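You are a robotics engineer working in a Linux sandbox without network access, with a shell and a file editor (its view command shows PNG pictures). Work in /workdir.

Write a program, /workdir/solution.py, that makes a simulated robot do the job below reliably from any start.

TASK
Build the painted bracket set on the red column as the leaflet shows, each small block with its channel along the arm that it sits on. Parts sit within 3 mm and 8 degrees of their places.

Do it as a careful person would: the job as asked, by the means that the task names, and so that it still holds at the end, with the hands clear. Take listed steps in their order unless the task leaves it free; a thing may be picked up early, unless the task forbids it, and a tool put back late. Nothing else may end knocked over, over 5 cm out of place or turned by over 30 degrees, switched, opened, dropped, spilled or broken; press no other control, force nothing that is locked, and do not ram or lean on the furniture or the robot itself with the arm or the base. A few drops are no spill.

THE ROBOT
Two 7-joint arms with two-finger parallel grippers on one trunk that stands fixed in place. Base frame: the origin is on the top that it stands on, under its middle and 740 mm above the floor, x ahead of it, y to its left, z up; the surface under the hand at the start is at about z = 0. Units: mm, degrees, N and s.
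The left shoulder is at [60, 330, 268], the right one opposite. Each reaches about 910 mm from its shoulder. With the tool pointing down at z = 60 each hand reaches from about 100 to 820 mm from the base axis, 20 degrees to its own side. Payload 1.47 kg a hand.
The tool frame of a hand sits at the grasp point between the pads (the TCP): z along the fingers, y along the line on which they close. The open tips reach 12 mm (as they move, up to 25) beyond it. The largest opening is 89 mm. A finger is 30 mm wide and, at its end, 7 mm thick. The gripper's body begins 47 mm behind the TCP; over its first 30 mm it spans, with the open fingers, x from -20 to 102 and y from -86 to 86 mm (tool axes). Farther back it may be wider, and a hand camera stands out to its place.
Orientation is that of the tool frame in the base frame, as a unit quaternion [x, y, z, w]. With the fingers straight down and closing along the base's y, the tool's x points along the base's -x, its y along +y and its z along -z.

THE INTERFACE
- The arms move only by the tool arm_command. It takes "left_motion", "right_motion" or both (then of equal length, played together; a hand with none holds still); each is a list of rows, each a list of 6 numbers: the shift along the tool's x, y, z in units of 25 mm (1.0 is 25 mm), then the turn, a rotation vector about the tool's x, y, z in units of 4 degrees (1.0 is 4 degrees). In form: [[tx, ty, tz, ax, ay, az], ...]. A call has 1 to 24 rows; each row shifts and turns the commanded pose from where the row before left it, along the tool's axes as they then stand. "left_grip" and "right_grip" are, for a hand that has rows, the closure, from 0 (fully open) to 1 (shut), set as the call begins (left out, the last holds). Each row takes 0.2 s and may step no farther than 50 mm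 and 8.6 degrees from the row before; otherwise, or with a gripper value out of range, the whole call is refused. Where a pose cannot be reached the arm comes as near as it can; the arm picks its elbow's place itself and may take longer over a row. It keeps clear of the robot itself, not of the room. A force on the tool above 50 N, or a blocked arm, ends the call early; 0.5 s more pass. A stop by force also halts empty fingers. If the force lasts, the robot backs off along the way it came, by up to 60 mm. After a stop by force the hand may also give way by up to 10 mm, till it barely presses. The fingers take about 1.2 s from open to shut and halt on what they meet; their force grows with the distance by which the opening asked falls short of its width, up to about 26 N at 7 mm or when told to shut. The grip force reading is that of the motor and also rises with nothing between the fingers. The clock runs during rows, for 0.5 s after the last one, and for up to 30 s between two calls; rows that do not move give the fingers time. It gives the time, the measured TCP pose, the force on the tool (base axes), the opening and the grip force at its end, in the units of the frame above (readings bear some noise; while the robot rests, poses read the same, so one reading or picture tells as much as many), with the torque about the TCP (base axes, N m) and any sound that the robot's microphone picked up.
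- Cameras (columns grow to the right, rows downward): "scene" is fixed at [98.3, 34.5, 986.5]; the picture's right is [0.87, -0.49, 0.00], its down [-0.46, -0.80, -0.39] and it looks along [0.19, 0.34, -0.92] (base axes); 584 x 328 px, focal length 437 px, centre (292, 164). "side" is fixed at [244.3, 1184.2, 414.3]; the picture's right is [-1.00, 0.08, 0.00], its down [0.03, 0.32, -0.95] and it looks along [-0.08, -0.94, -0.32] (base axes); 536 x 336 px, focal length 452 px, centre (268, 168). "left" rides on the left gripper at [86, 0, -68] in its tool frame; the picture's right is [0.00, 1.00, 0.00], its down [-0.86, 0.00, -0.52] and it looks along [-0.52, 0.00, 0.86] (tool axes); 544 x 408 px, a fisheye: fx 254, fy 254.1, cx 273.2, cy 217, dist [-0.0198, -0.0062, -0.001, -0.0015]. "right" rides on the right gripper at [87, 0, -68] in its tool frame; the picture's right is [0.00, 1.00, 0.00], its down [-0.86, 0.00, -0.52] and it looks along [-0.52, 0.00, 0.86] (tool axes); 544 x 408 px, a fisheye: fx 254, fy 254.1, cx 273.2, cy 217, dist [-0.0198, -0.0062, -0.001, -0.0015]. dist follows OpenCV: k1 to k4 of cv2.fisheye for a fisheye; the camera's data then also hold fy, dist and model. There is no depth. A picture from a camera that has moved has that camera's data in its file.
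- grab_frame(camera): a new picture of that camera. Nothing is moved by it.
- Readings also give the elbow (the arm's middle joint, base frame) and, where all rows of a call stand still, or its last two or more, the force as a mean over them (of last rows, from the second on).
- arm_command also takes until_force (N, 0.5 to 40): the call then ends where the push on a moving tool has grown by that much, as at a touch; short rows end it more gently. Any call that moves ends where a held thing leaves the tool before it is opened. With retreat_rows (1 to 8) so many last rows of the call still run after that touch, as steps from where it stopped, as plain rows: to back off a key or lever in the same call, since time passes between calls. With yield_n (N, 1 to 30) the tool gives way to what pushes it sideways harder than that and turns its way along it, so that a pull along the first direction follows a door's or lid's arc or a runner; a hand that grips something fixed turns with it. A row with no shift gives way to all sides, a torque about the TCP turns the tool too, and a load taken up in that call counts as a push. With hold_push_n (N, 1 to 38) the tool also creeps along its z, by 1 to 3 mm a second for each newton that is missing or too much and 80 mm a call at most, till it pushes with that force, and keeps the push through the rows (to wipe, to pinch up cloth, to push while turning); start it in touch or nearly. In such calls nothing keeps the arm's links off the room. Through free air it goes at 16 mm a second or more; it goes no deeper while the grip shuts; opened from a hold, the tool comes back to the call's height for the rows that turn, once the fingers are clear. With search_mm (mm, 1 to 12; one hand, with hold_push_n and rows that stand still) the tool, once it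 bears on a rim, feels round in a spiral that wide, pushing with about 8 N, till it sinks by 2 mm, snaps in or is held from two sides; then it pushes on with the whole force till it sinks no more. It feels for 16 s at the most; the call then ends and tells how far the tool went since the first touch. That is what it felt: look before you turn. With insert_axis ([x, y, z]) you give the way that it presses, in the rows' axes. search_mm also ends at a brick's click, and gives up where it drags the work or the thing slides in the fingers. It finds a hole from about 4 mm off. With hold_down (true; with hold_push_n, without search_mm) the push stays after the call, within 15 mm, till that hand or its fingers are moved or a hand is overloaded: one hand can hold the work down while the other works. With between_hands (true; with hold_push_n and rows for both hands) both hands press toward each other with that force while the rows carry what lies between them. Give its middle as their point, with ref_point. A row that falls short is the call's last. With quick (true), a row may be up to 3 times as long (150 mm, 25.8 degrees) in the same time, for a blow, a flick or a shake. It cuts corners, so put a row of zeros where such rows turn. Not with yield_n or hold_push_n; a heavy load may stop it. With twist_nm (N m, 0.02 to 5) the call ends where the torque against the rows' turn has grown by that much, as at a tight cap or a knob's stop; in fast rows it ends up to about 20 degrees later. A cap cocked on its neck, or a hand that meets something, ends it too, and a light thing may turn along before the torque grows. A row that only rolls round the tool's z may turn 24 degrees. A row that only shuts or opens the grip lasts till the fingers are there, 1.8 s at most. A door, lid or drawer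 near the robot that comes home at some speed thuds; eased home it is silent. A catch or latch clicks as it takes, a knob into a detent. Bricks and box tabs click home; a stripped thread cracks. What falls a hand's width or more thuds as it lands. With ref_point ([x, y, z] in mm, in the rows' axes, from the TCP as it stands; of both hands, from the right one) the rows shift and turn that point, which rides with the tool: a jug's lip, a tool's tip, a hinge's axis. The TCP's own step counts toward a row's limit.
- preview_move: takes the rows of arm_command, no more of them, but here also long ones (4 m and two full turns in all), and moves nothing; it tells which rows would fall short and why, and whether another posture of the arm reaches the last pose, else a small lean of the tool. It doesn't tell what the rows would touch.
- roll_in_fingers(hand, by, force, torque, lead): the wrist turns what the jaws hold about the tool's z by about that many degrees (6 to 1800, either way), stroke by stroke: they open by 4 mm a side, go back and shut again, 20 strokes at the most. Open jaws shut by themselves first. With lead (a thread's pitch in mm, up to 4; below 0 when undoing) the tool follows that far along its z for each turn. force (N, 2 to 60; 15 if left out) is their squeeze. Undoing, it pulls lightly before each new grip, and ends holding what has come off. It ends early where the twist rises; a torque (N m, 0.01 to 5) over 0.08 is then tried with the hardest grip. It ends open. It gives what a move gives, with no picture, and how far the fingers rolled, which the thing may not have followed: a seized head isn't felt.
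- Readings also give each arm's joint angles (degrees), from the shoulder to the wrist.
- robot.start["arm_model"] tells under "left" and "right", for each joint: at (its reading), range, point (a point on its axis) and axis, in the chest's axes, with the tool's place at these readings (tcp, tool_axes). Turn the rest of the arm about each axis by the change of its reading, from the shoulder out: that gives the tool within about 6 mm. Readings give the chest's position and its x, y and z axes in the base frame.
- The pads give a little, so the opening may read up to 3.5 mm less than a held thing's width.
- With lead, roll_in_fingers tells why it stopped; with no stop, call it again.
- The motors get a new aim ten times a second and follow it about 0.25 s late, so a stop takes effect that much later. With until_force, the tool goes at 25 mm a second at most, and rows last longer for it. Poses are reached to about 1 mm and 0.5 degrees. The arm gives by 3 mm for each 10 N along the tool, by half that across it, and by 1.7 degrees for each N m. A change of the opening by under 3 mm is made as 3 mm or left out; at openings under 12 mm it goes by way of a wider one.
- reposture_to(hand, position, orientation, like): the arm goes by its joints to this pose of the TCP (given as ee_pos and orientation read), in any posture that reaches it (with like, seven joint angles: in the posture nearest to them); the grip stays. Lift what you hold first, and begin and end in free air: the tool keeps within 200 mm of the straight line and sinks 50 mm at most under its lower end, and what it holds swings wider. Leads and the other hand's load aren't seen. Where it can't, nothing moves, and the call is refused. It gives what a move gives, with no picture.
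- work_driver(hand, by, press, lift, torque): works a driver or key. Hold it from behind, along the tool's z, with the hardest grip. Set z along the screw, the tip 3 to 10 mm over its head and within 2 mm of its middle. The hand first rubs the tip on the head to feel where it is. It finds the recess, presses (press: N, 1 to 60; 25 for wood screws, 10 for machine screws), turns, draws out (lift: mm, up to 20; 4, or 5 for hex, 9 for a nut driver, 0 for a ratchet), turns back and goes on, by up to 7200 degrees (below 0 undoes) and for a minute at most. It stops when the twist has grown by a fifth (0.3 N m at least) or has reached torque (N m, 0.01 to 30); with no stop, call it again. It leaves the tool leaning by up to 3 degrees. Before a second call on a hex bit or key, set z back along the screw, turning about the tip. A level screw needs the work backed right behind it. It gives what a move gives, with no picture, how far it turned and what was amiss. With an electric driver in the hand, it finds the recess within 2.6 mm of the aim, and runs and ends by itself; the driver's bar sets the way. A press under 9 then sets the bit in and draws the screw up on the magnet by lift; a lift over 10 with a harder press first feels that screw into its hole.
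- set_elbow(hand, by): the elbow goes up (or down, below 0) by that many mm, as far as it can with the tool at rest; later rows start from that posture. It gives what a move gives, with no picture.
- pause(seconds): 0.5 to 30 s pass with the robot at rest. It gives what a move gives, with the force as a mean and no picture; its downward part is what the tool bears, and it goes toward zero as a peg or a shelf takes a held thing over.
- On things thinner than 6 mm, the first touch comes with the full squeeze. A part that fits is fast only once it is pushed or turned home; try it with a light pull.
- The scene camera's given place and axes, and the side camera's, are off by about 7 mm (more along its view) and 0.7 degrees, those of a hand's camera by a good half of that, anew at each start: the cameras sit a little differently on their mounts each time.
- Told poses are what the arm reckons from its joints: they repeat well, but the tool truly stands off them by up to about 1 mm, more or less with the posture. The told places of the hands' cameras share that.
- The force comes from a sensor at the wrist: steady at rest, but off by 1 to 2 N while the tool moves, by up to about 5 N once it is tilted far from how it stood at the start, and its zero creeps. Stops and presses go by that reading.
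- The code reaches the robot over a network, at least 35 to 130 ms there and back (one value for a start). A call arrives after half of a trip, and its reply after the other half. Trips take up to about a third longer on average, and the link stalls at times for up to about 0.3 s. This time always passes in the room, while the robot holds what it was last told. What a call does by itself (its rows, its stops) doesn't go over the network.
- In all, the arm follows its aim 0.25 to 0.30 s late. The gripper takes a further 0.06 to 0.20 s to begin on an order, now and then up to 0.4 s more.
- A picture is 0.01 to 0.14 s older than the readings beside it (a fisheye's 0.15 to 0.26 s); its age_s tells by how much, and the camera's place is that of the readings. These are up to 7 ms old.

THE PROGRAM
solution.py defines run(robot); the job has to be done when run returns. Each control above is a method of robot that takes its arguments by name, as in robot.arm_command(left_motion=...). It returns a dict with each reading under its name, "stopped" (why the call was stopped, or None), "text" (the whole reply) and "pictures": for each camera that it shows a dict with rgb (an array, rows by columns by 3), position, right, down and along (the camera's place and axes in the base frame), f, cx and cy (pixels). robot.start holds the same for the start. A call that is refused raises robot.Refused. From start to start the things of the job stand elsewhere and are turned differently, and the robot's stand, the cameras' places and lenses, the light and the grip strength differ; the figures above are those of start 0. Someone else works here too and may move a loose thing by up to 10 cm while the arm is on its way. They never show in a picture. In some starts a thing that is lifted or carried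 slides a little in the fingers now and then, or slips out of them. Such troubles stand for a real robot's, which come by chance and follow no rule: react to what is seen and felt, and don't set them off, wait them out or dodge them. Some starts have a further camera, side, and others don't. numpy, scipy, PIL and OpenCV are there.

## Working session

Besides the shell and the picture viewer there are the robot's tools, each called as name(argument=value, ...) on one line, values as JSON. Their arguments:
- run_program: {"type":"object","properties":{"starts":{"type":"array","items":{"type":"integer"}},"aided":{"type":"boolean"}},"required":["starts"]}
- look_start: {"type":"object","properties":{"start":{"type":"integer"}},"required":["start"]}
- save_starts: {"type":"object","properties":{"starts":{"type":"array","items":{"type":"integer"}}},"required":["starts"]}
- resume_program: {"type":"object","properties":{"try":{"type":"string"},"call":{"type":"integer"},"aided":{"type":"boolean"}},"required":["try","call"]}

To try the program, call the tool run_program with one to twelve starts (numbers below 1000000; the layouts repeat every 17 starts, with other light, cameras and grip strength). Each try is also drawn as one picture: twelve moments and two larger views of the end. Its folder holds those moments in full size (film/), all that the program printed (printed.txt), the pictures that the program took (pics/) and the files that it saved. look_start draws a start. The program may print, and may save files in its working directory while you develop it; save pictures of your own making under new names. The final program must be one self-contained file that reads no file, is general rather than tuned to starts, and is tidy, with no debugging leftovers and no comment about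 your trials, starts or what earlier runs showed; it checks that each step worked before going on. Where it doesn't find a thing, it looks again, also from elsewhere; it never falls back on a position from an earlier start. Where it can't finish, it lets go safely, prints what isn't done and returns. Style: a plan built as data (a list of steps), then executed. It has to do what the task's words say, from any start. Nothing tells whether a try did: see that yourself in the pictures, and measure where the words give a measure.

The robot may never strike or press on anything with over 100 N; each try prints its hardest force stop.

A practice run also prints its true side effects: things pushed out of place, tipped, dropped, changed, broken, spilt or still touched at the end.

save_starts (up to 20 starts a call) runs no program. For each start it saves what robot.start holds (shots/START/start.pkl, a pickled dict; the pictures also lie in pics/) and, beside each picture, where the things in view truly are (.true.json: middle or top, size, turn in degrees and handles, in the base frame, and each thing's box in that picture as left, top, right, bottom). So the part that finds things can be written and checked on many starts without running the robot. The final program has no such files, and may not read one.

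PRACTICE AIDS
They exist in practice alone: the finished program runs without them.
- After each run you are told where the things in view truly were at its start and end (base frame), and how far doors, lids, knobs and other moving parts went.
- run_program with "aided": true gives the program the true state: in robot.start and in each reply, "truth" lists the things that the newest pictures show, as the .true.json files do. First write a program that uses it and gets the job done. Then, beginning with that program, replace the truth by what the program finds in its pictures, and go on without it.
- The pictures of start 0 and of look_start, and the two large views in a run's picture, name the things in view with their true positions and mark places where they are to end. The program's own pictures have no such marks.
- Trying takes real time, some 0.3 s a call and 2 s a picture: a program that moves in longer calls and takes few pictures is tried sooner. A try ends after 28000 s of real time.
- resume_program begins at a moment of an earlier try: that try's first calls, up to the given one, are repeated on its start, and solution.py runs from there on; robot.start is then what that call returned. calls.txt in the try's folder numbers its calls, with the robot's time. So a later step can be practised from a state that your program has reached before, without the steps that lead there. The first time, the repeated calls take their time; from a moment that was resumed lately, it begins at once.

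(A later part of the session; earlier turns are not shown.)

View /workdir/v/a.png

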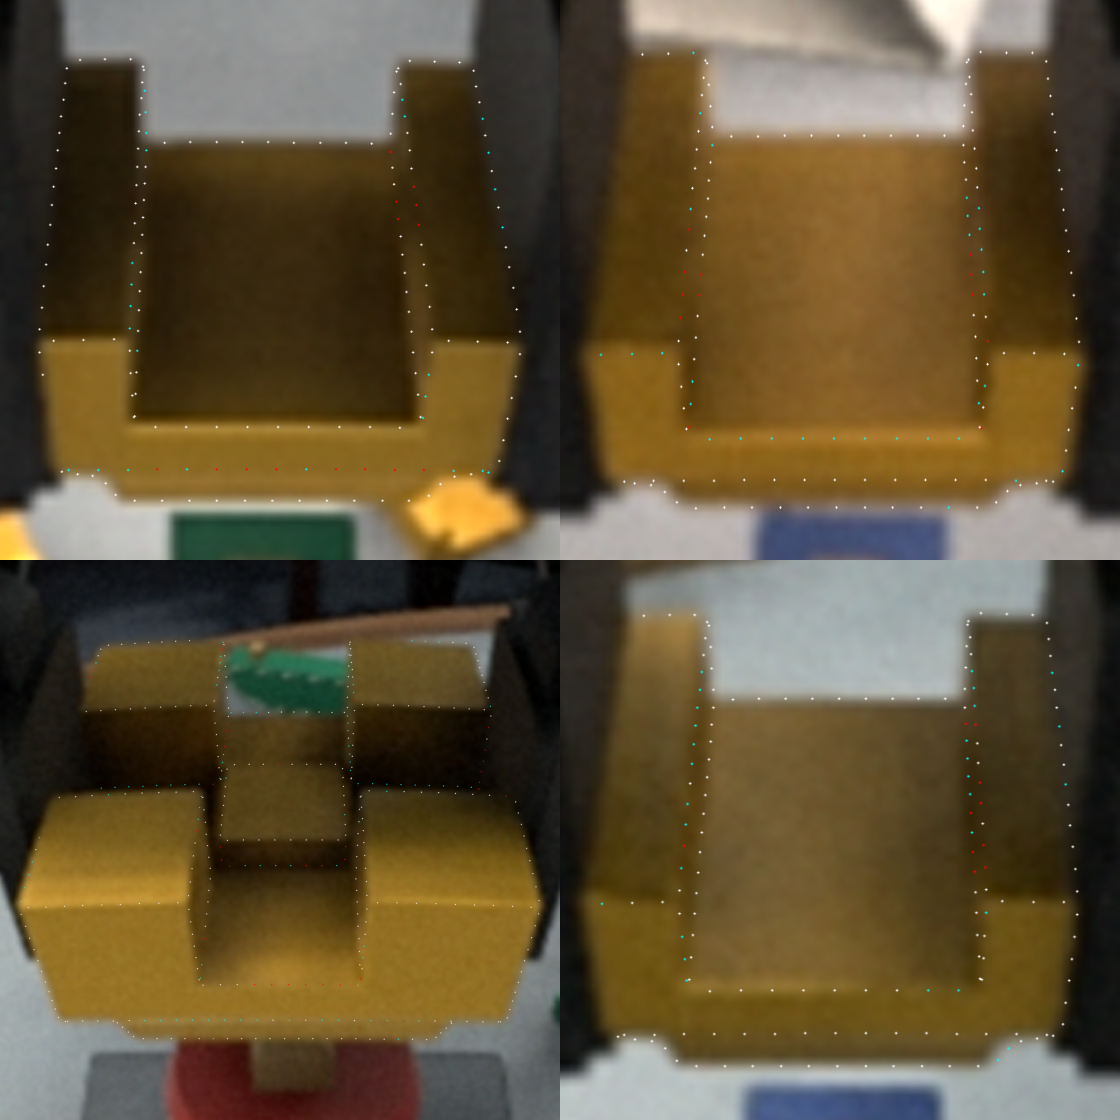

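```bash
cd /workdir && ls -la . src dev && wc -l src/*.py && cat dev/build.sh && cat src/a_shapes.py
```

```text
.:
total 108
drwxr-xr-x  9 agent agent  4096 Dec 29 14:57 .
drwxr-xr-x 22 root  root   4096 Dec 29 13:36 ..
drwxr-xr-x  2 agent agent  4096 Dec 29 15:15 dev
drwxr-xr-x  2 agent agent  4096 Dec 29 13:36 pics
drwxr-xr-x 30 agent agent  4096 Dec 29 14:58 runs
drwxr-xr-x 19 agent agent  4096 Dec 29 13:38 shots
-rw-r--r--  1 agent agent 67425 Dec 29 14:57 solution.py
drwxr-xr-x  2 agent agent  4096 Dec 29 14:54 src
drwxr-xr-x  3 agent agent  4096 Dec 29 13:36 start0
drwxr-xr-x  2 agent agent  4096 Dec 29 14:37 v

dev:
total 112
drwxr-xr-x 2 agent agent 4096 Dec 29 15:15 .
drwxr-xr-x 9 agent agent 4096 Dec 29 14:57 ..
-rw-r--r-- 1 agent agent 1141 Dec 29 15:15 acc.py
-rw-r--r-- 1 agent agent  306 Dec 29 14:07 an8.py
-rw-r--r-- 1 agent agent 1432 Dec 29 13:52 ba0.py
-rw-r--r-- 1 agent agent 3503 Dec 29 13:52 ba1.py
-rwxr-xr-x 1 agent agent  257 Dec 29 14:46 build.sh
-rw-r--r-- 1 agent agent  952 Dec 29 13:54 ev1.py
-rw-r--r-- 1 agent agent 4749 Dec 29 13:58 exp1.py
-rw-r--r-- 1 agent agent 5461 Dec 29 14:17 exp2.py
-rw-r--r-- 1 agent agent 2211 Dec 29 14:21 exp3.py
-rw-r--r-- 1 agent agent 1342 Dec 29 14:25 exp4.py
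-rw-r--r-- 1 agent agent 6710 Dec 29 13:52 fit0.py
-rw-r--r-- 1 agent agent  633 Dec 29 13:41 kin0.py
-rw-r--r-- 1 agent agent 2373 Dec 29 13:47 kin1.py
-rw-r--r-- 1 agent agent 1006 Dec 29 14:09 lay.py
-rw-r--r-- 1 agent agent  196 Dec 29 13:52 m0.pkl
-rw-r--r-- 1 agent agent  304 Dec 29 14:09 m17.py
-rwxr-xr-x 1 agent agent  181 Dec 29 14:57 n.sh
-rw-r--r-- 1 agent agent  642 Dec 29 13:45 rect.py
-rw-r--r-- 1 agent agent 1220 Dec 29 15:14 slides.py
-rw-r--r-- 1 agent agent 2942 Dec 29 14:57 spy.py
-rw-r--r-- 1 agent agent 3465 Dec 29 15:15 t.py
-rw-r--r-- 1 agent agent 3894 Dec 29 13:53 x1.pkl
-rw-r--r-- 1 agent agent 2845 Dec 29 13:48 xlib.py

src:
total 84
drwxr-xr-x 2 agent agent  4096 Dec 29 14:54 .
drwxr-xr-x 9 agent agent  4096 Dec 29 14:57 ..
-rw-r--r-- 1 agent agent 10297 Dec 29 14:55 a_shapes.py
-rw-r--r-- 1 agent agent 10435 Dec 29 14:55 b_vision.py
-rw-r--r-- 1 agent agent  9450 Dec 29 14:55 b_vision2.py
-rw-r--r-- 1 agent agent  9007 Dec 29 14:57 c_arm.py
-rw-r--r-- 1 agent agent  9899 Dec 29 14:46 d_scene.py
-rw-r--r-- 1 agent agent 15395 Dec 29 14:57 e_job.py
  254 src/a_shapes.py
  197 src/b_vision.py
  178 src/b_vision2.py
  192 src/c_arm.py
  189 src/d_scene.py
  297 src/e_job.py
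 1307 total
#!/bin/bash
# build.sh [final | extra files...]
cd /workdir
if [ "$1" = final ]; then cat src/*.py | grep -v '#D$' > solution.py; else cat src/*.py dev/spy.py "$@" > solution.py; fi
python3 -m py_compile solution.py && wc -l solution.py; rm -rf __pycache__
"""Builds the painted bracket set on the red column, part by part as the leaflet shows.

Parts are found by colour, located by fitting their edges in the hand cameras' pictures, and
set in place by feel. Lengths are in mm, angles in degrees, forces in N; poses are 4x4 matrices.
"""
import itertools
import math
from collections import namedtuple
from functools import cached_property, lru_cache

import cv2
import numpy as np
from scipy import ndimage
from scipy.spatial import ConvexHull
from scipy.spatial.distance import cdist
from scipy.spatial.transform import Rotation


# ---------------------------------------------------------------- poses

def shift(x=0.0, y=0.0, z=0.0):
    pose = np.eye(4)
    pose[:3, 3] = x, y, z
    return pose


def turn(x=0.0, y=0.0, z=0.0):
    """The pose of a turn by the rotation vector (x, y, z)."""
    pose = np.eye(4)
    pose[:3, :3] = cv2.Rodrigues(np.radians([float(x), float(y), float(z)]))[0]
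    return pose


def inverse(pose):
    out = np.eye(4)
    out[:3, :3] = pose[:3, :3].T
    out[:3, 3] = -pose[:3, 3] @ pose[:3, :3]
    return out


def place(pose, points):
    return np.asarray(points, float) @ pose[:3, :3].T + pose[:3, 3]


def rotation_of(pose):
    return Rotation.from_matrix(pose[:3, :3]).as_rotvec(degrees=True)


def yaw_of(pose):
    return math.degrees(math.atan2(pose[1, 0] - pose[0, 1], pose[0, 0] + pose[1, 1]))


def lean_of(pose):
    return math.degrees(math.acos(np.clip(pose[2, 2], -1, 1)))


def wrap(angle, period=360.0):
    return (angle + period / 2) % period - period / 2


def norm(vectors):
    return np.linalg.norm(vectors, axis=-1)


def nudged(pose, step):
    """The pose shifted by step[:3] and turned about its origin by step[3:], in its parent's axes."""
    out = turn(*step[3:]) @ pose
    out[:3, 3] = pose[:3, 3] + step[:3]
    return out


def difference(pose, origin):
    """The step that nudges origin onto pose."""
    return np.r_[pose[:3, 3] - origin[:3, 3], rotation_of(pose @ inverse(origin))]


FINGERS_DOWN = np.diag([-1.0, 1.0, -1.0, 1.0])


# ---------------------------------------------------------------- shapes

def box(xs, ys, zs):
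    return np.array(list(itertools.product(xs, ys, zs)), float)


def taper(low, high, z0, z1, x=0.0, sides=4):
    """A regular frustum with the half widths low at z0 and high at z1."""
    angles = (np.arange(sides) + 0.5) * 2 * np.pi / sides
    ring = np.c_[np.cos(angles), np.sin(angles)] / np.cos(np.pi / sides)
    return np.r_[np.c_[ring * low + (x, 0), [z0] * sides], np.c_[ring * high + (x, 0), [z1] * sides]]


class Solid:
    """A union of convex pieces, each given by its corners."""

    def __init__(self, pieces):
        self.pieces = pieces
        self.faces = []
        for corners in pieces:
            planes = ConvexHull(corners).equations
            self.faces.append(planes[np.unique(planes.round(4), axis=0, return_index=True)[1]])
        self.corners = np.vstack(pieces)
        self.low, self.high = self.corners.min(0), self.corners.max(0)
        self.middle = (self.low + self.high) / 2
        self.radius = norm(self.corners - self.middle).max()

    def distance(self, points):
        """A lower bound of each point's distance from the solid; below 0 inside."""
        return np.min([(points @ f[:, :3].T + f[:, 3]).max(-1) for f in self.faces], axis=0)

    def hides(self, eye, points):
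        rays = eye - points
        length = norm(rays)
        rays = rays / length[:, None]
        hidden = np.zeros(len(points), bool)
        near = np.flatnonzero(norm(np.cross(self.middle - points, rays)) < self.radius)
        for faces in self.faces if len(near) else ():
            slope = rays[near] @ faces[:, :3].T + 1e-12
            reach = -(points[near] @ faces[:, :3].T + faces[:, 3] + 0.02) / slope
            enter = np.where(slope < 0, reach, 0).max(1).clip(0)
            leave = np.minimum(np.where(slope > 0, reach, np.inf).min(1), length[near])
            hidden[near] |= leave > enter + 0.05
        return hidden


class Shape(Solid):
    """A solid with sample points along its true edges; turned by `period` it looks the same."""

    def __init__(self, name, colour, period, pieces, smooth=()):
        super().__init__([*pieces, *smooth])
        self.name, self.colour, self.period = name, colour, period
        points, tangents = [], []
        for corners, faces in zip(pieces, self.faces):
            on = np.abs(corners @ faces[:, :3].T + faces[:, 3]) < 1e-3
            for i, j in itertools.combinations(range(len(corners)), 2):
                if (on[i] & on[j]).sum() >= 2:
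                    edge = corners[j] - corners[i]
                    count = max(1, round(norm(edge) / 2))
                    points += [corners[i] + edge * (k + 0.5) / count for k in range(count)]
                    tangents += [edge / norm(edge)] * count
        points, tangents = np.array(points), np.array(tangents)
        first = np.cross(tangents, (0.31, 0.53, 0.79))
        first /= norm(first)[:, None]
        angles = (np.arange(48)[:, None] + 0.37) * np.pi / 24
        ring = first[:, None] * np.cos(angles) + np.cross(tangents, first)[:, None] * np.sin(angles)
        filled = (self.distance(points[:, None] + 0.05 * ring) < 0).mean(1)
        sharp = (np.abs(filled - 0.5) > 0.09) & (filled < 0.9)
        self.points, self.tangents = points[sharp], tangents[sharp]


def cap_shape():
    ears = [box((a * 9.4, a * 28), (b * 9.4, b * 28), (21, 35)) for a in (-1, 1) for b in (-1, 1)]
    return Shape('cap block', 'gold', 90, [taper(21, 22.8, 0, 7), taper(22.8, 28, 7, 14),
                                           taper(28, 28, 14, 21), taper(8, 8, 21, 25.6), *ears])


def block_shape():
    ears = [box((-15, 15), (side * 9.4, side * 15), (12.5, 20.7)) for side in (-1, 1)]
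    return Shape('small block', 'gold', 180, [taper(11, 12.2, 0, 4.1), taper(12.2, 15, 4.1, 8.2),
                                              taper(15, 15, 8.2, 12.5), *ears])


def arm_shape(name, colour, peg, foot):
    """Green arms have their notch on top, blue ones below; long ones stand on a foot."""
    end, top = peg + 14, foot + 26
    notch = [(9.4, top)] if colour == 'blue' else [(10.9, top), (9.4, top - 1.5)]
    outline = [(9.4, foot), (end - 27, foot), (end - 15, foot + 2), (end - 7, foot + 6),
               (end - 2, foot + 11.5), (end, foot + 17), (end, top), *notch]
    stand = [(9.4, 0), (32, 0), (35, 5), (35, foot), (9.4, foot)]
    web = (foot + 13, top) if colour == 'blue' else (0 if foot else 5, foot + 13)
    pieces = [box((-9.4, 9.4), (-9, 9), web)]
    for side in (-1, 1):
        for profile in [outline, stand] if foot else [outline]:
            pieces.append(np.array([(side * x, y, z) for x, z in profile for y in (-9, 9)], float))
        pieces.append(taper(3.5, 3.5, top, top + 6.8, side * peg))
    return Shape(name, colour, 180, pieces)


def column_shape():
    tenon = np.r_[taper(7, 7, 126, 136), taper(5.9, 5.9, 137, 138)[4:]]
    return Shape('column', 'red', 90, [taper(64.8, 64.8, 2.5, 36.3), tenon, taper(24, 22, 117, 126, sides=32)],
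                 smooth=[taper(24, 24, 36.3, 117, sides=32), taper(36, 36, 36.3, 46, sides=16)])


COLUMN, CAP, BLOCK = column_shape(), cap_shape(), block_shape()
SHORT_GREEN = arm_shape('short green arm', 'green', 50, 0)
SHORT_BLUE = arm_shape('short blue arm', 'blue', 50, 0)
LONG_GREEN = arm_shape('long green arm', 'green', 90, 12.5)
LONG_BLUE = arm_shape('long blue arm', 'blue', 90, 12.5)


def finger_reach(opening):
    """How far the tips reach beyond the TCP: the fingers swing on 55 mm links."""
    return math.sqrt(55 ** 2 - (opening / 2 - 9) ** 2) - 30


def gripper_pieces(opening):
    """Fingers, knuckles, body and camera, in the tool's frame."""
    tip, half = finger_reach(opening), opening / 2
    pieces = []
    for side in (-1, 1):
        pieces.append(np.r_[box((-15.5, 15.5), (side * half, side * (half + 7.5)), (tip,)),
                            box((-15.5, 15.5), (side * half, side * (half + 15)), (tip - 42,))])
    for side in (-1, 1):
        pieces.append(np.r_[box((-19, 19), (side * half, side * (half + 25)), (tip - 36,)),
                            box((-19, 19), (side * half, side * (half + 42)), (tip - 62, tip - 85))])
    return pieces + [box((-38, 38), (-56, 56), (-150, -60))]


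def beads(radius, count, *corners):
    """Balls (x, y, z, radius) along a line through the corners, count to each stretch."""
    corners = np.array(corners, float)
    share = np.arange(count)[:, None] / count
    middles = np.vstack([a + share * (b - a) for a, b in zip(corners, corners[1:])] + [corners[-1]])
    return np.c_[middles, np.full(len(middles), radius)]


@lru_cache
def gripper_balls(opening):
    """Balls that fill the fingers, and balls that fill the rest of the gripper, in the tool's frame."""
    tip, half = finger_reach(opening), opening / 2
    fingers, body = [], [beads(40, 2, (0, -16, -100), (0, 16, -100)), beads(40, 1, (0, 0, -130), (0, 0, -150)),
                         beads(20, 1, (86, 0, -70), (86, 0, -78)), beads(12, 3, (75, 0, -98), (40, 0, -135)),
                         beads(20, 1, (-34, 0, -100), (-34, 0, -125))]
    for side in (-1, 1):
        for x in (-11, -4, 4, 11):
            fingers.append(beads(4, 3, (x, side * (half + 3.5), tip - 4), (x, side * (half + 7), tip - 24)))
        for x in (-6, 6):
            fingers.append(beads(10, 1, (x, side * (half + 9), tip - 34), (x, side * (half + 16), tip - 46)))
        body.append(beads(20, 2, (0, side * (half + 20), tip - 68), (0, side * 32, -85)))
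    return np.vstack(fingers), np.vstack(body)


def carried(pose, balls):
    return np.c_[place(pose, balls[:, :3]), balls[:, 3]]


def gap_between(first, second):
    return (cdist(first[:, :3], second[:, :3]) - first[:, 3:] - second[:, 3]).min()


POST = np.r_[beads(45, 2, (0, 0, 10), (0, 0, 70)), beads(30, 1, (35, 0, 105), (0, 0, 105)),
             beads(32, 20, (0, 0, 110), (-300, 0, 710))]


class Part:
    """A thing with its pose in the base frame or, while a hand holds it, in that tool's frame."""

    def __init__(self, shape, pose, holder=None):
        self.shape, self.pose, self.holder = shape, pose, holder

    @property
    def middle(self):
        return place(self.pose, self.shape.middle)
```

```bash
cd /workdir && cat src/b_vision.py src/b_vision2.py
```

```text
# ---------------------------------------------------------------- pictures and edge fitting

class View:
    """One picture with its camera. A hand camera's mount error is taken from its arm."""

    def __init__(self, picture, arm=None):
        self.data, self.arm = picture, arm
        self.rgb = picture['rgb'].astype(np.float32)
        self.told = np.eye(4)
        self.told[:3] = np.array([picture[key] for key in ('right', 'down', 'along', 'position')]).T
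        self.told[:3, :3] = Rotation.from_matrix(self.told[:3, :3]).as_matrix()
        self.focal = np.array([picture['f'], picture.get('fy', picture['f'])])
        self.centre = np.array([picture['cx'], picture['cy']]) - 0.5
        self.dist = picture.get('dist')
        self.jitter = np.zeros(6)
        if arm:
            self.tool = arm.pose
            self.gripper = Solid(gripper_pieces(arm.opening))

    @property
    def pose(self):
        error = self.jitter + (self.arm.mount if self.arm else 0)
        return self.told @ nudged(np.eye(4), error)

    @cached_property
    def masks(self):
        return paint_masks(self.rgb)

    def bend(self, angle):
        return angle * (1 + sum(k * angle ** (2 * i + 2) for i, k in enumerate(self.dist)))

    def pixels(self, local):
        """Where points in the camera's frame appear."""
        if self.dist is None:
            return self.centre + self.focal * local[..., :2] / np.maximum(local[..., 2:], 1e-3)
        radius = norm(local[..., :2]) + 1e-9
        angle = np.minimum(np.arctan2(radius, local[..., 2]), 1.5)
        return self.centre + self.focal * local[..., :2] * (self.bend(angle) / radius)[..., None]

    def project(self, points):
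        return self.pixels(place(inverse(self.pose), points))

    def ground(self, pixels, height):
        """The points at that height that appear at these pixels."""
        flat = (np.asarray(pixels, float) - self.centre) / self.focal
        depth = np.ones(flat.shape[:-1])
        if self.dist is not None:
            radius = angle = norm(flat) + 1e-9
            for _ in range(6):
                angle = angle + radius - self.bend(angle)
            depth = radius / np.tan(angle)
        pose = self.pose
        rays = np.concatenate([flat, depth[..., None]], -1) @ pose[:3, :3].T
        return pose[:3, 3] + rays * ((height - pose[2, 3]) / np.minimum(rays[..., 2:], -1e-3))

    def covers(self, pixels, margin=5):
        size = np.array(self.rgb.shape[1::-1])
        inside = ((pixels > margin) & (pixels < size - margin)).all(-1)
        if self.arm:
            inside &= norm(pixels - size / 2) < size[0] / 2 - 10 - margin
            inside &= pixels[..., 1] < 0.86 * size[1] - margin
        return inside

    def pose_of(self, part):
        """The part's pose in the base frame when the picture was taken."""
        return self.tool @ part.pose if part.holder else part.pose

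    def shows(self, points, others=()):
        """Which points lie in the picture and are hidden by neither the gripper nor the others."""
        eye = self.pose[:3, 3]
        seen = self.covers(self.project(points))
        solids = [(other.shape, self.pose_of(other)) for other in others]
        for solid, pose in solids + ([(self.gripper, self.tool)] if self.arm else []):
            back = inverse(pose)
            seen[seen] = ~solid.hides(place(back, eye), place(back, points[seen]))
        return seen


class Trace:
    """The edge samples of one part that one picture shows, and where the picture has them."""

    def __init__(self, view, part, others):
        self.view, self.part = view, part
        shape, pose = part.shape, view.pose_of(part)
        seen = view.shows(place(pose, shape.points), [part, *(o for o in others if o is not part)])
        self.points, self.tangents = shape.points[seen], shape.tangents[seen]
        self.weight = np.ones(len(self.points))
        side = place(inverse(pose), view.pose[:3, 3])[1]
        if shape.colour in ('green', 'blue') and abs(side) > 12:
            lined = (self.points[:, 1] * np.sign(side) > 8.9) & (np.abs(self.points[:, 0]) > 12)
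            self.weight[lined] = 0.15

    def search(self, reach):
        """Looks across each edge, as far as reach pixels, for the nearest clear step in colour."""
        view, pose = self.view, self.view.pose_of(self.part)
        at = view.project(place(pose, self.points))
        along = view.project(place(pose, self.points + self.tangents)) - at
        spacing = 2 * norm(along) + 1e-9
        along *= 2 / spacing[:, None]
        self.normals = np.c_[-along[:, 1], along[:, 0]]
        step = 0.25 if reach < 4 else 0.5
        span = round(0.75 / step) if reach < 4 else 2
        offsets = np.arange(-reach - 1.5, reach + 1.51, step)
        grid = (at[:, None, None] + self.normals[:, None, None] * offsets[:, None, None]
                + along[:, None, None] * np.array([-1.0, 0, 1])[:, None])
        grid = grid.reshape(len(at), -1, 2).astype(np.float32)
        colours = cv2.remap(view.rgb, grid[..., 0], grid[..., 1], cv2.INTER_CUBIC)
        colours = colours.reshape(len(at), len(offsets), 3, 3).mean(2)
        change = colours[:, 2 * span:] - colours[:, :-2 * span]
        if self.part.shape is not COLUMN:
            change = change - 0.6 * change.mean(-1, keepdims=True)
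        strength, offsets = norm(change), offsets[span + 1:-span - 1]
        middle = strength[:, 1:-1]
        peaks = (middle > strength[:, :-2]) & (middle >= strength[:, 2:])
        score = peaks * np.sqrt(middle) * np.exp(-(offsets / reach) ** 2)
        best, rows = score.argmax(1), np.arange(len(at))
        before, peak, after = (strength[rows, best + i] for i in range(3))
        self.offsets = offsets[best] + (step / 2 * (before - after) / (before - 2 * peak + after - 1e-9)).clip(-step, step)
        self.found = at + self.normals * self.offsets[:, None]
        gain = np.sqrt(90 / (colours.mean((1, 2)) + 15)).clip(1, 1.6)
        self.clear = np.clip((gain * peak - 2.5) / 8, 0, 1) * peaks.any(1)
        self.share = self.weight * np.minimum(spacing / 3, 1)
        if reach < 2.5:
            gaps = at[None] - at[:, None]
            across = np.abs(np.einsum('ijk,ik->ij', gaps, self.normals))
            crowded = ((across > 0.5) & (across < 2.2) & (norm(gaps) < 2.8)).any(1)
            self.share = self.share * np.where(crowded, 0.15, 1)

    def equations(self, pivot):
        """The misfit of each sample, and its slopes for a step of the part and of the camera."""
        view, camera = self.view, self.view.pose
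        points = place(view.pose_of(self.part), self.points)
        local = place(inverse(camera), points)
        at = view.pixels(local)
        slope = np.stack([((view.pixels(local + 0.01 * axis) - at) * self.normals).sum(1) / 0.01
                          for axis in np.eye(3)], 1)
        parent = inverse(view.tool) @ camera if self.part.holder else camera
        outer = slope @ parent[:3, :3].T
        lever = place(self.part.pose, self.points) - pivot
        return (((at - self.found) * self.normals).sum(1),
                np.c_[outer, np.radians(np.cross(lever, outer))],
                -np.c_[slope, np.radians(np.cross(local, slope))])


def fit(groups, views, others=(), reaches=(6, 4, 3, 2, 1.5, 1.5), calibrate=False):
    """Moves each group of parts, as one body, onto its edges in the views.

    groups holds (parts, how far they may be off: 3 lengths and 3 angles). With calibrate the
    cameras' mounts are fitted too. Returns each group's share of edges that the pictures confirm.
    """
    parts = [part for members, _ in groups for part in members]
    blockers = parts + [other for other in others if other not in parts]
    arms = list({view.arm: None for view in views}) if calibrate else []
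    loose = list(views) if calibrate else []
    doubts = ([doubt for _, doubt in groups] + [(4, 4, 4, 0.5, 0.5, 0.5)] * len(arms)
              + [(0.3, 0.3, 0.3, 0.04, 0.04, 0.04)] * len(loose))
    stiffness = 1 / np.ravel(doubts).astype(float) ** 2
    starts = [members[0].pose for members, _ in groups]
    slot = {item: 6 * i for i, item in enumerate([*range(len(groups)), *arms, *loose])}
    traces = []
    for count, reach in enumerate(reaches):
        if count % 2 == 0:
            traces = [(i, Trace(view, part, blockers)) for i, (members, _) in enumerate(groups)
                      for part in members for view in views]
            traces = [(i, trace) for i, trace in traces if len(trace.points) > 4]
        for _, trace in traces:
            trace.search(reach)
        for softness in (reach / 2, reach / 3.5):
            state = np.concatenate([difference(members[0].pose, start) for (members, _), start in zip(groups, starts)]
                                   + [arm.mount for arm in arms] + [view.jitter for view in loose])
            matrix, gradient = np.diag(stiffness), stiffness * state
            for i, trace in traces:
                misfit, of_part, of_camera = trace.equations(groups[i][0][0].pose[:3, 3])
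                items = [i, trace.view.arm, trace.view] if calibrate else [i]
                index = np.concatenate([slot[item] + np.arange(6) for item in items])
                slopes = np.c_[of_part, of_camera, of_camera][:, :len(index)]
                weight = trace.clear * trace.share / (1 + (misfit / softness) ** 2) ** 2 / softness ** 2 / 2
                matrix[np.ix_(index, index)] += slopes.T @ (slopes * weight[:, None])
                gradient[index] += slopes.T @ (weight * misfit)
            steps = -np.linalg.solve(matrix, gradient).reshape(-1, 6)
            for (members, _), step in zip(groups, steps):
                pivot = members[0].pose[:3, 3]
                change = shift(*pivot + step[:3]) @ turn(*step[3:]) @ shift(*-pivot)
                for part in members:
                    part.pose = change @ part.pose
            for arm in arms:
                arm.mount = arm.mount + steps[slot[arm] // 6]
            for view in loose:
                view.jitter = view.jitter + steps[slot[view] // 6]
    agreed, expected = np.zeros((len(groups), 2)), np.full((len(groups), 2), 1.0)
    for i, trace in traces:
        shares = trace.share[:, None] * (1 - trace.tangents[:, :2] ** 2)
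        agreed[i] += shares[(trace.clear > 0.2) & (np.abs(trace.offsets) < 0.8)].sum(0)
        expected[i] += shares.sum(0)
    return np.sqrt((agreed / expected).prod(1))


# ---------------------------------------------------------------- finding things

HUES = {'gold': (36, 9, 0.4), 'green': (147, 25, 0.22), 'blue': (221, 16, 0.3), 'red': (4, 11, 0.35)}
Spot = namedtuple('Spot', 'middle yaw')
SURE = 0.5


def paint_masks(rgb):
    """Where a picture shows each paint, where anything grey, and where a wide, bare, grey surface."""
    smooth = cv2.GaussianBlur(rgb, (0, 0), 0.7)
    _, saturation, value = cv2.split(cv2.cvtColor(smooth, cv2.COLOR_RGB2HSV))
    grey = np.median(smooth[(saturation < 0.3) & (value > 40)], axis=0)
    hue, saturation, value = cv2.split(cv2.cvtColor(smooth / grey, cv2.COLOR_RGB2HSV))
    masks = {colour: (np.abs(wrap(hue - middle)) < width) & (saturation > least) & (value > 0.22)
             for colour, (middle, width, least) in HUES.items()}
    masks['grey'] = (saturation < 0.2) & (value > 0.4)
    level = np.log(cv2.GaussianBlur(value, (0, 0), 1.0) + 0.1)
    plain = masks['grey'] & (np.hypot(*np.gradient(level)) < 0.025)
    wide = ndimage.distance_transform_edt(plain) > 3
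    labels = ndimage.label(wide)[0]
    masks['bare'] = wide & (np.bincount(labels.ravel())[labels] > 9000)
    return {name: mask.astype(np.float32) for name, mask in masks.items()}


def sample(view, points, *names):
    """The named masks of a view at these points; 0 where the picture does not cover them."""
    pixels = view.project(points).astype(np.float32)
    pixels[~view.covers(pixels, 0)] = -10
    return [cv2.remap(view.masks[name], pixels[..., 0], pixels[..., 1], cv2.INTER_LINEAR) for name in names]


def footprint(views, colour, height, middle, radius, cell):
    """A map, seen from above, of where the views agree on one paint at that height."""
    axis = np.arange(-radius, radius, cell)
    points = np.dstack([*np.meshgrid(axis + middle[0], axis + middle[1]), np.full((len(axis),) * 2, height)])
    votes, against, count = np.zeros((3, len(axis), len(axis)))
    for view in views:
        painted, grey = sample(view, points, colour, 'grey')
        rays = view.pose[:3, 3] - points
        weight = (100 * rays[..., 2] / norm(rays) ** 2) ** 2
        votes, against, count = votes + weight * painted, against + weight * grey, count + painted
    agreed = ((votes > 2 * against) & (count > min(1.5, len(views) / 2 - 0.4))).astype(np.uint8)
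    for operation in (cv2.MORPH_CLOSE, cv2.MORPH_OPEN):
        agreed = cv2.morphologyEx(agreed, operation, np.ones((3, 3)))
    return agreed, points


def patches(agreed):
    """The connected patches of a map; one that narrows between two wide places is split there."""
    depth = ndimage.distance_transform_edt(agreed)
    labels, _ = ndimage.label(agreed)
    cores = depth > 0.5 * np.r_[np.inf, ndimage.maximum(depth, labels, range(1, labels.max() + 1))][labels]
    seeds, _ = ndimage.label(cores)
    split = seeds[tuple(ndimage.distance_transform_edt(seeds == 0, return_indices=True)[1])] * agreed
    whole = [np.nonzero(labels == label) for label in range(1, labels.max() + 1)]
    return whole + [np.nonzero(split == label) for cells in whole if len(np.unique(split[cells])) > 1
                    for label in np.unique(split[cells])]


def spots(views, shape, middle, radius, floor=0.0):
    """The places near middle that have the paint and about the size of the shape."""
    size = shape.high - shape.low if shape is not COLUMN else (52, 48, 48)
    height = floor + (100 if shape is COLUMN else 15)
    agreed, points = footprint(views, shape.colour, height, middle, radius, 4.0 if shape is COLUMN else 2.0)
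    found = []
    for cells in patches(agreed) if agreed.any() else ():
        centre, sides, yaw = cv2.minAreaRect(points[cells][:, :2].astype(np.float32))
        length, width = max(sides), min(sides)
        if 0.75 * size[0] < length < size[0] + (60 if shape is COLUMN else 30) \
                and 0.6 * min(size) < width < max(size[1:]) + 25:
            found.append(Spot(np.array([*centre, floor]), yaw if sides[0] > sides[1] else yaw + 90))
    return found


def lying(shape, spot, rest=np.eye(4), yaw=0.0):
    """The pose of the shape with its middle at the spot, turned as in rest and then by yaw."""
    pose = turn(z=spot.yaw + yaw) @ rest
    pose[:3, 3] = spot.middle - np.r_[place(pose, shape.middle)[:2], place(pose, shape.corners)[:, 2].min()]
    return pose


def nearest_views(views, point, count):
    """The views that show the point from nearest."""
    showing = [view for view in views if view.shows(point[None])[0]]
    return sorted(showing, key=lambda view: norm(view.pose[:3, 3] - point))[:count]


def best_fit(shape, poses, views, others, doubt, reaches):
    """Fits the shape from each of the poses. Returns the best agreement and its part."""
    best = (0.0, None)
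    for pose, slide in itertools.product(poses, (0, -9, 9) if shape.colour in ('green', 'blue') else (0,)):
        part = Part(shape, pose @ shift(slide))
        agreement, = fit([([part], doubt)], views, others, reaches)
        if agreement > best[0]:
            best = max(best, (agreement * painted_share(part, views, others), part), key=lambda entry: entry[0])
    return best


def recognise(shape, spot, views, others, tumbled=False):
    """Tries the ways in which the shape can lie at the spot. Returns the best agreement and its part."""
    stride = {'gold': 30, 'red': 9}.get(shape.colour, 180)
    trials = [(np.eye(4), yaw) for yaw in range(0, shape.period, stride)]
    if tumbled:
        trials += [(turn(x=180), yaw) for _, yaw in trials]
        sides = [turn(x=90), turn(y=90)] if shape is BLOCK else [turn(x=90)]
        trials += [(side, yaw) for side in sides for yaw in range(0, 360, stride)]
    return best_fit(shape, [lying(shape, spot, rest, yaw) for rest, yaw in trials],
                    nearest_views(views, spot.middle + (0, 0, 15), 4), others,
                    (8, 8, 1, 0.2, 0.2, 15), (8, 6, 4, 3, 2, 1.5))


def painted_share(part, views, others):
    """How much of the part's inside shows its paint, in the view that shows it best."""
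    shape, shares = part.shape, [0.0]
    inner = np.array([corners.mean(0) * 0.6 + corner * 0.4 for corners in shape.pieces for corner in corners])
    inner = inner[(inner[:, 2] > 60) & (inner[:, 2] < 125)] if shape is COLUMN else inner
    for view in views:
        points = place(view.pose_of(part), inner)
        seen = view.shows(points, [other for other in others if other is not part])
        if seen.mean() > 0.3:
            shares.append(sample(view, points[seen][None], shape.colour)[0].mean())
    return min(1.0, max(shares) / 0.8)


def overlap(first, second):
    inside = first.shape.distance(place(inverse(first.pose) @ second.pose, second.shape.points)) < -1
    return inside.mean() > 0.05 or norm(first.middle - second.middle) < 14


def discover(shape, count, views, known, middle, radius, tumbled=False, floor=0.0):
    """Up to count parts of that shape that the views show near middle, besides the known ones."""
    places = [spot for spot in spots(views, shape, middle, radius, floor)
              if not any(overlap(part, Part(shape, lying(shape, spot))) for part in known if part.shape is shape)]
    rated = [recognise(shape, spot, views, known, tumbled) for spot in places]
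    found = []
    for agreement, part in sorted(rated, key=lambda entry: -entry[0]):
        note('  rated', shape.name, agreement, part and part.middle, part and lean_of(part.pose))  #D
        if agreement > SURE and len(found) < count and not any(overlap(other, part) for other in known + found):
            found.append(part)
    return found


def calibrate(parts, views, reaches):
    """Fits the hand cameras' mounts together with parts that stand on the table."""
    return fit([([part], (6, 6, 0.3, 0.05, 0.05, 10)) for part in parts], views, (), reaches, calibrate=True)


class Room:
    """How far each place over the table is from whatever no picture has looked through."""

    CELL = 10.0
    LOW, HIGH = np.array([-200.0, -800, 20]), np.array([800.0, 1000, 290])

    def __init__(self):
        axes = [np.arange(low, high + 1, self.CELL) for low, high in zip(self.LOW, self.HIGH)]
        self.points = np.stack(np.meshgrid(*axes, indexing='ij'), -1)
        self.free = np.zeros(self.points.shape[:3], bool)
        self.depth = np.maximum(self.points[..., 2] - self.HIGH[2], 0)

    def carve(self, views, parts, robot):
        """Frees what lies before bare table in a view, and the places of the parts and the robot."""
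        flat = self.points.reshape(len(self.points), -1, 3)
        for view in views:
            self.free |= sample(view, flat, 'bare')[0].reshape(self.free.shape) > 0.5
        for part in parts:
            near = norm(self.points - part.middle) < part.shape.radius + 30
            self.free[near] |= part.shape.distance(place(inverse(part.pose), self.points[near])) < 30
        for *middle, radius in robot:
            self.free |= norm(self.points - middle) < radius + 40
        standing = np.logical_and.accumulate(ndimage.binary_dilation(~self.free, np.ones((5, 5, 1))), axis=2)
        self.depth = ndimage.distance_transform_edt(self.free | ~standing, sampling=self.CELL) - self.CELL / 2

    def gap(self, balls):
        index = ((balls[:, :3] - self.LOW) / self.CELL).T
        above = np.maximum(balls[:, 2] - self.HIGH[2], 0)
        return (ndimage.map_coordinates(self.depth, index, order=1, mode='nearest') + above - balls[:, 3]).min()
```

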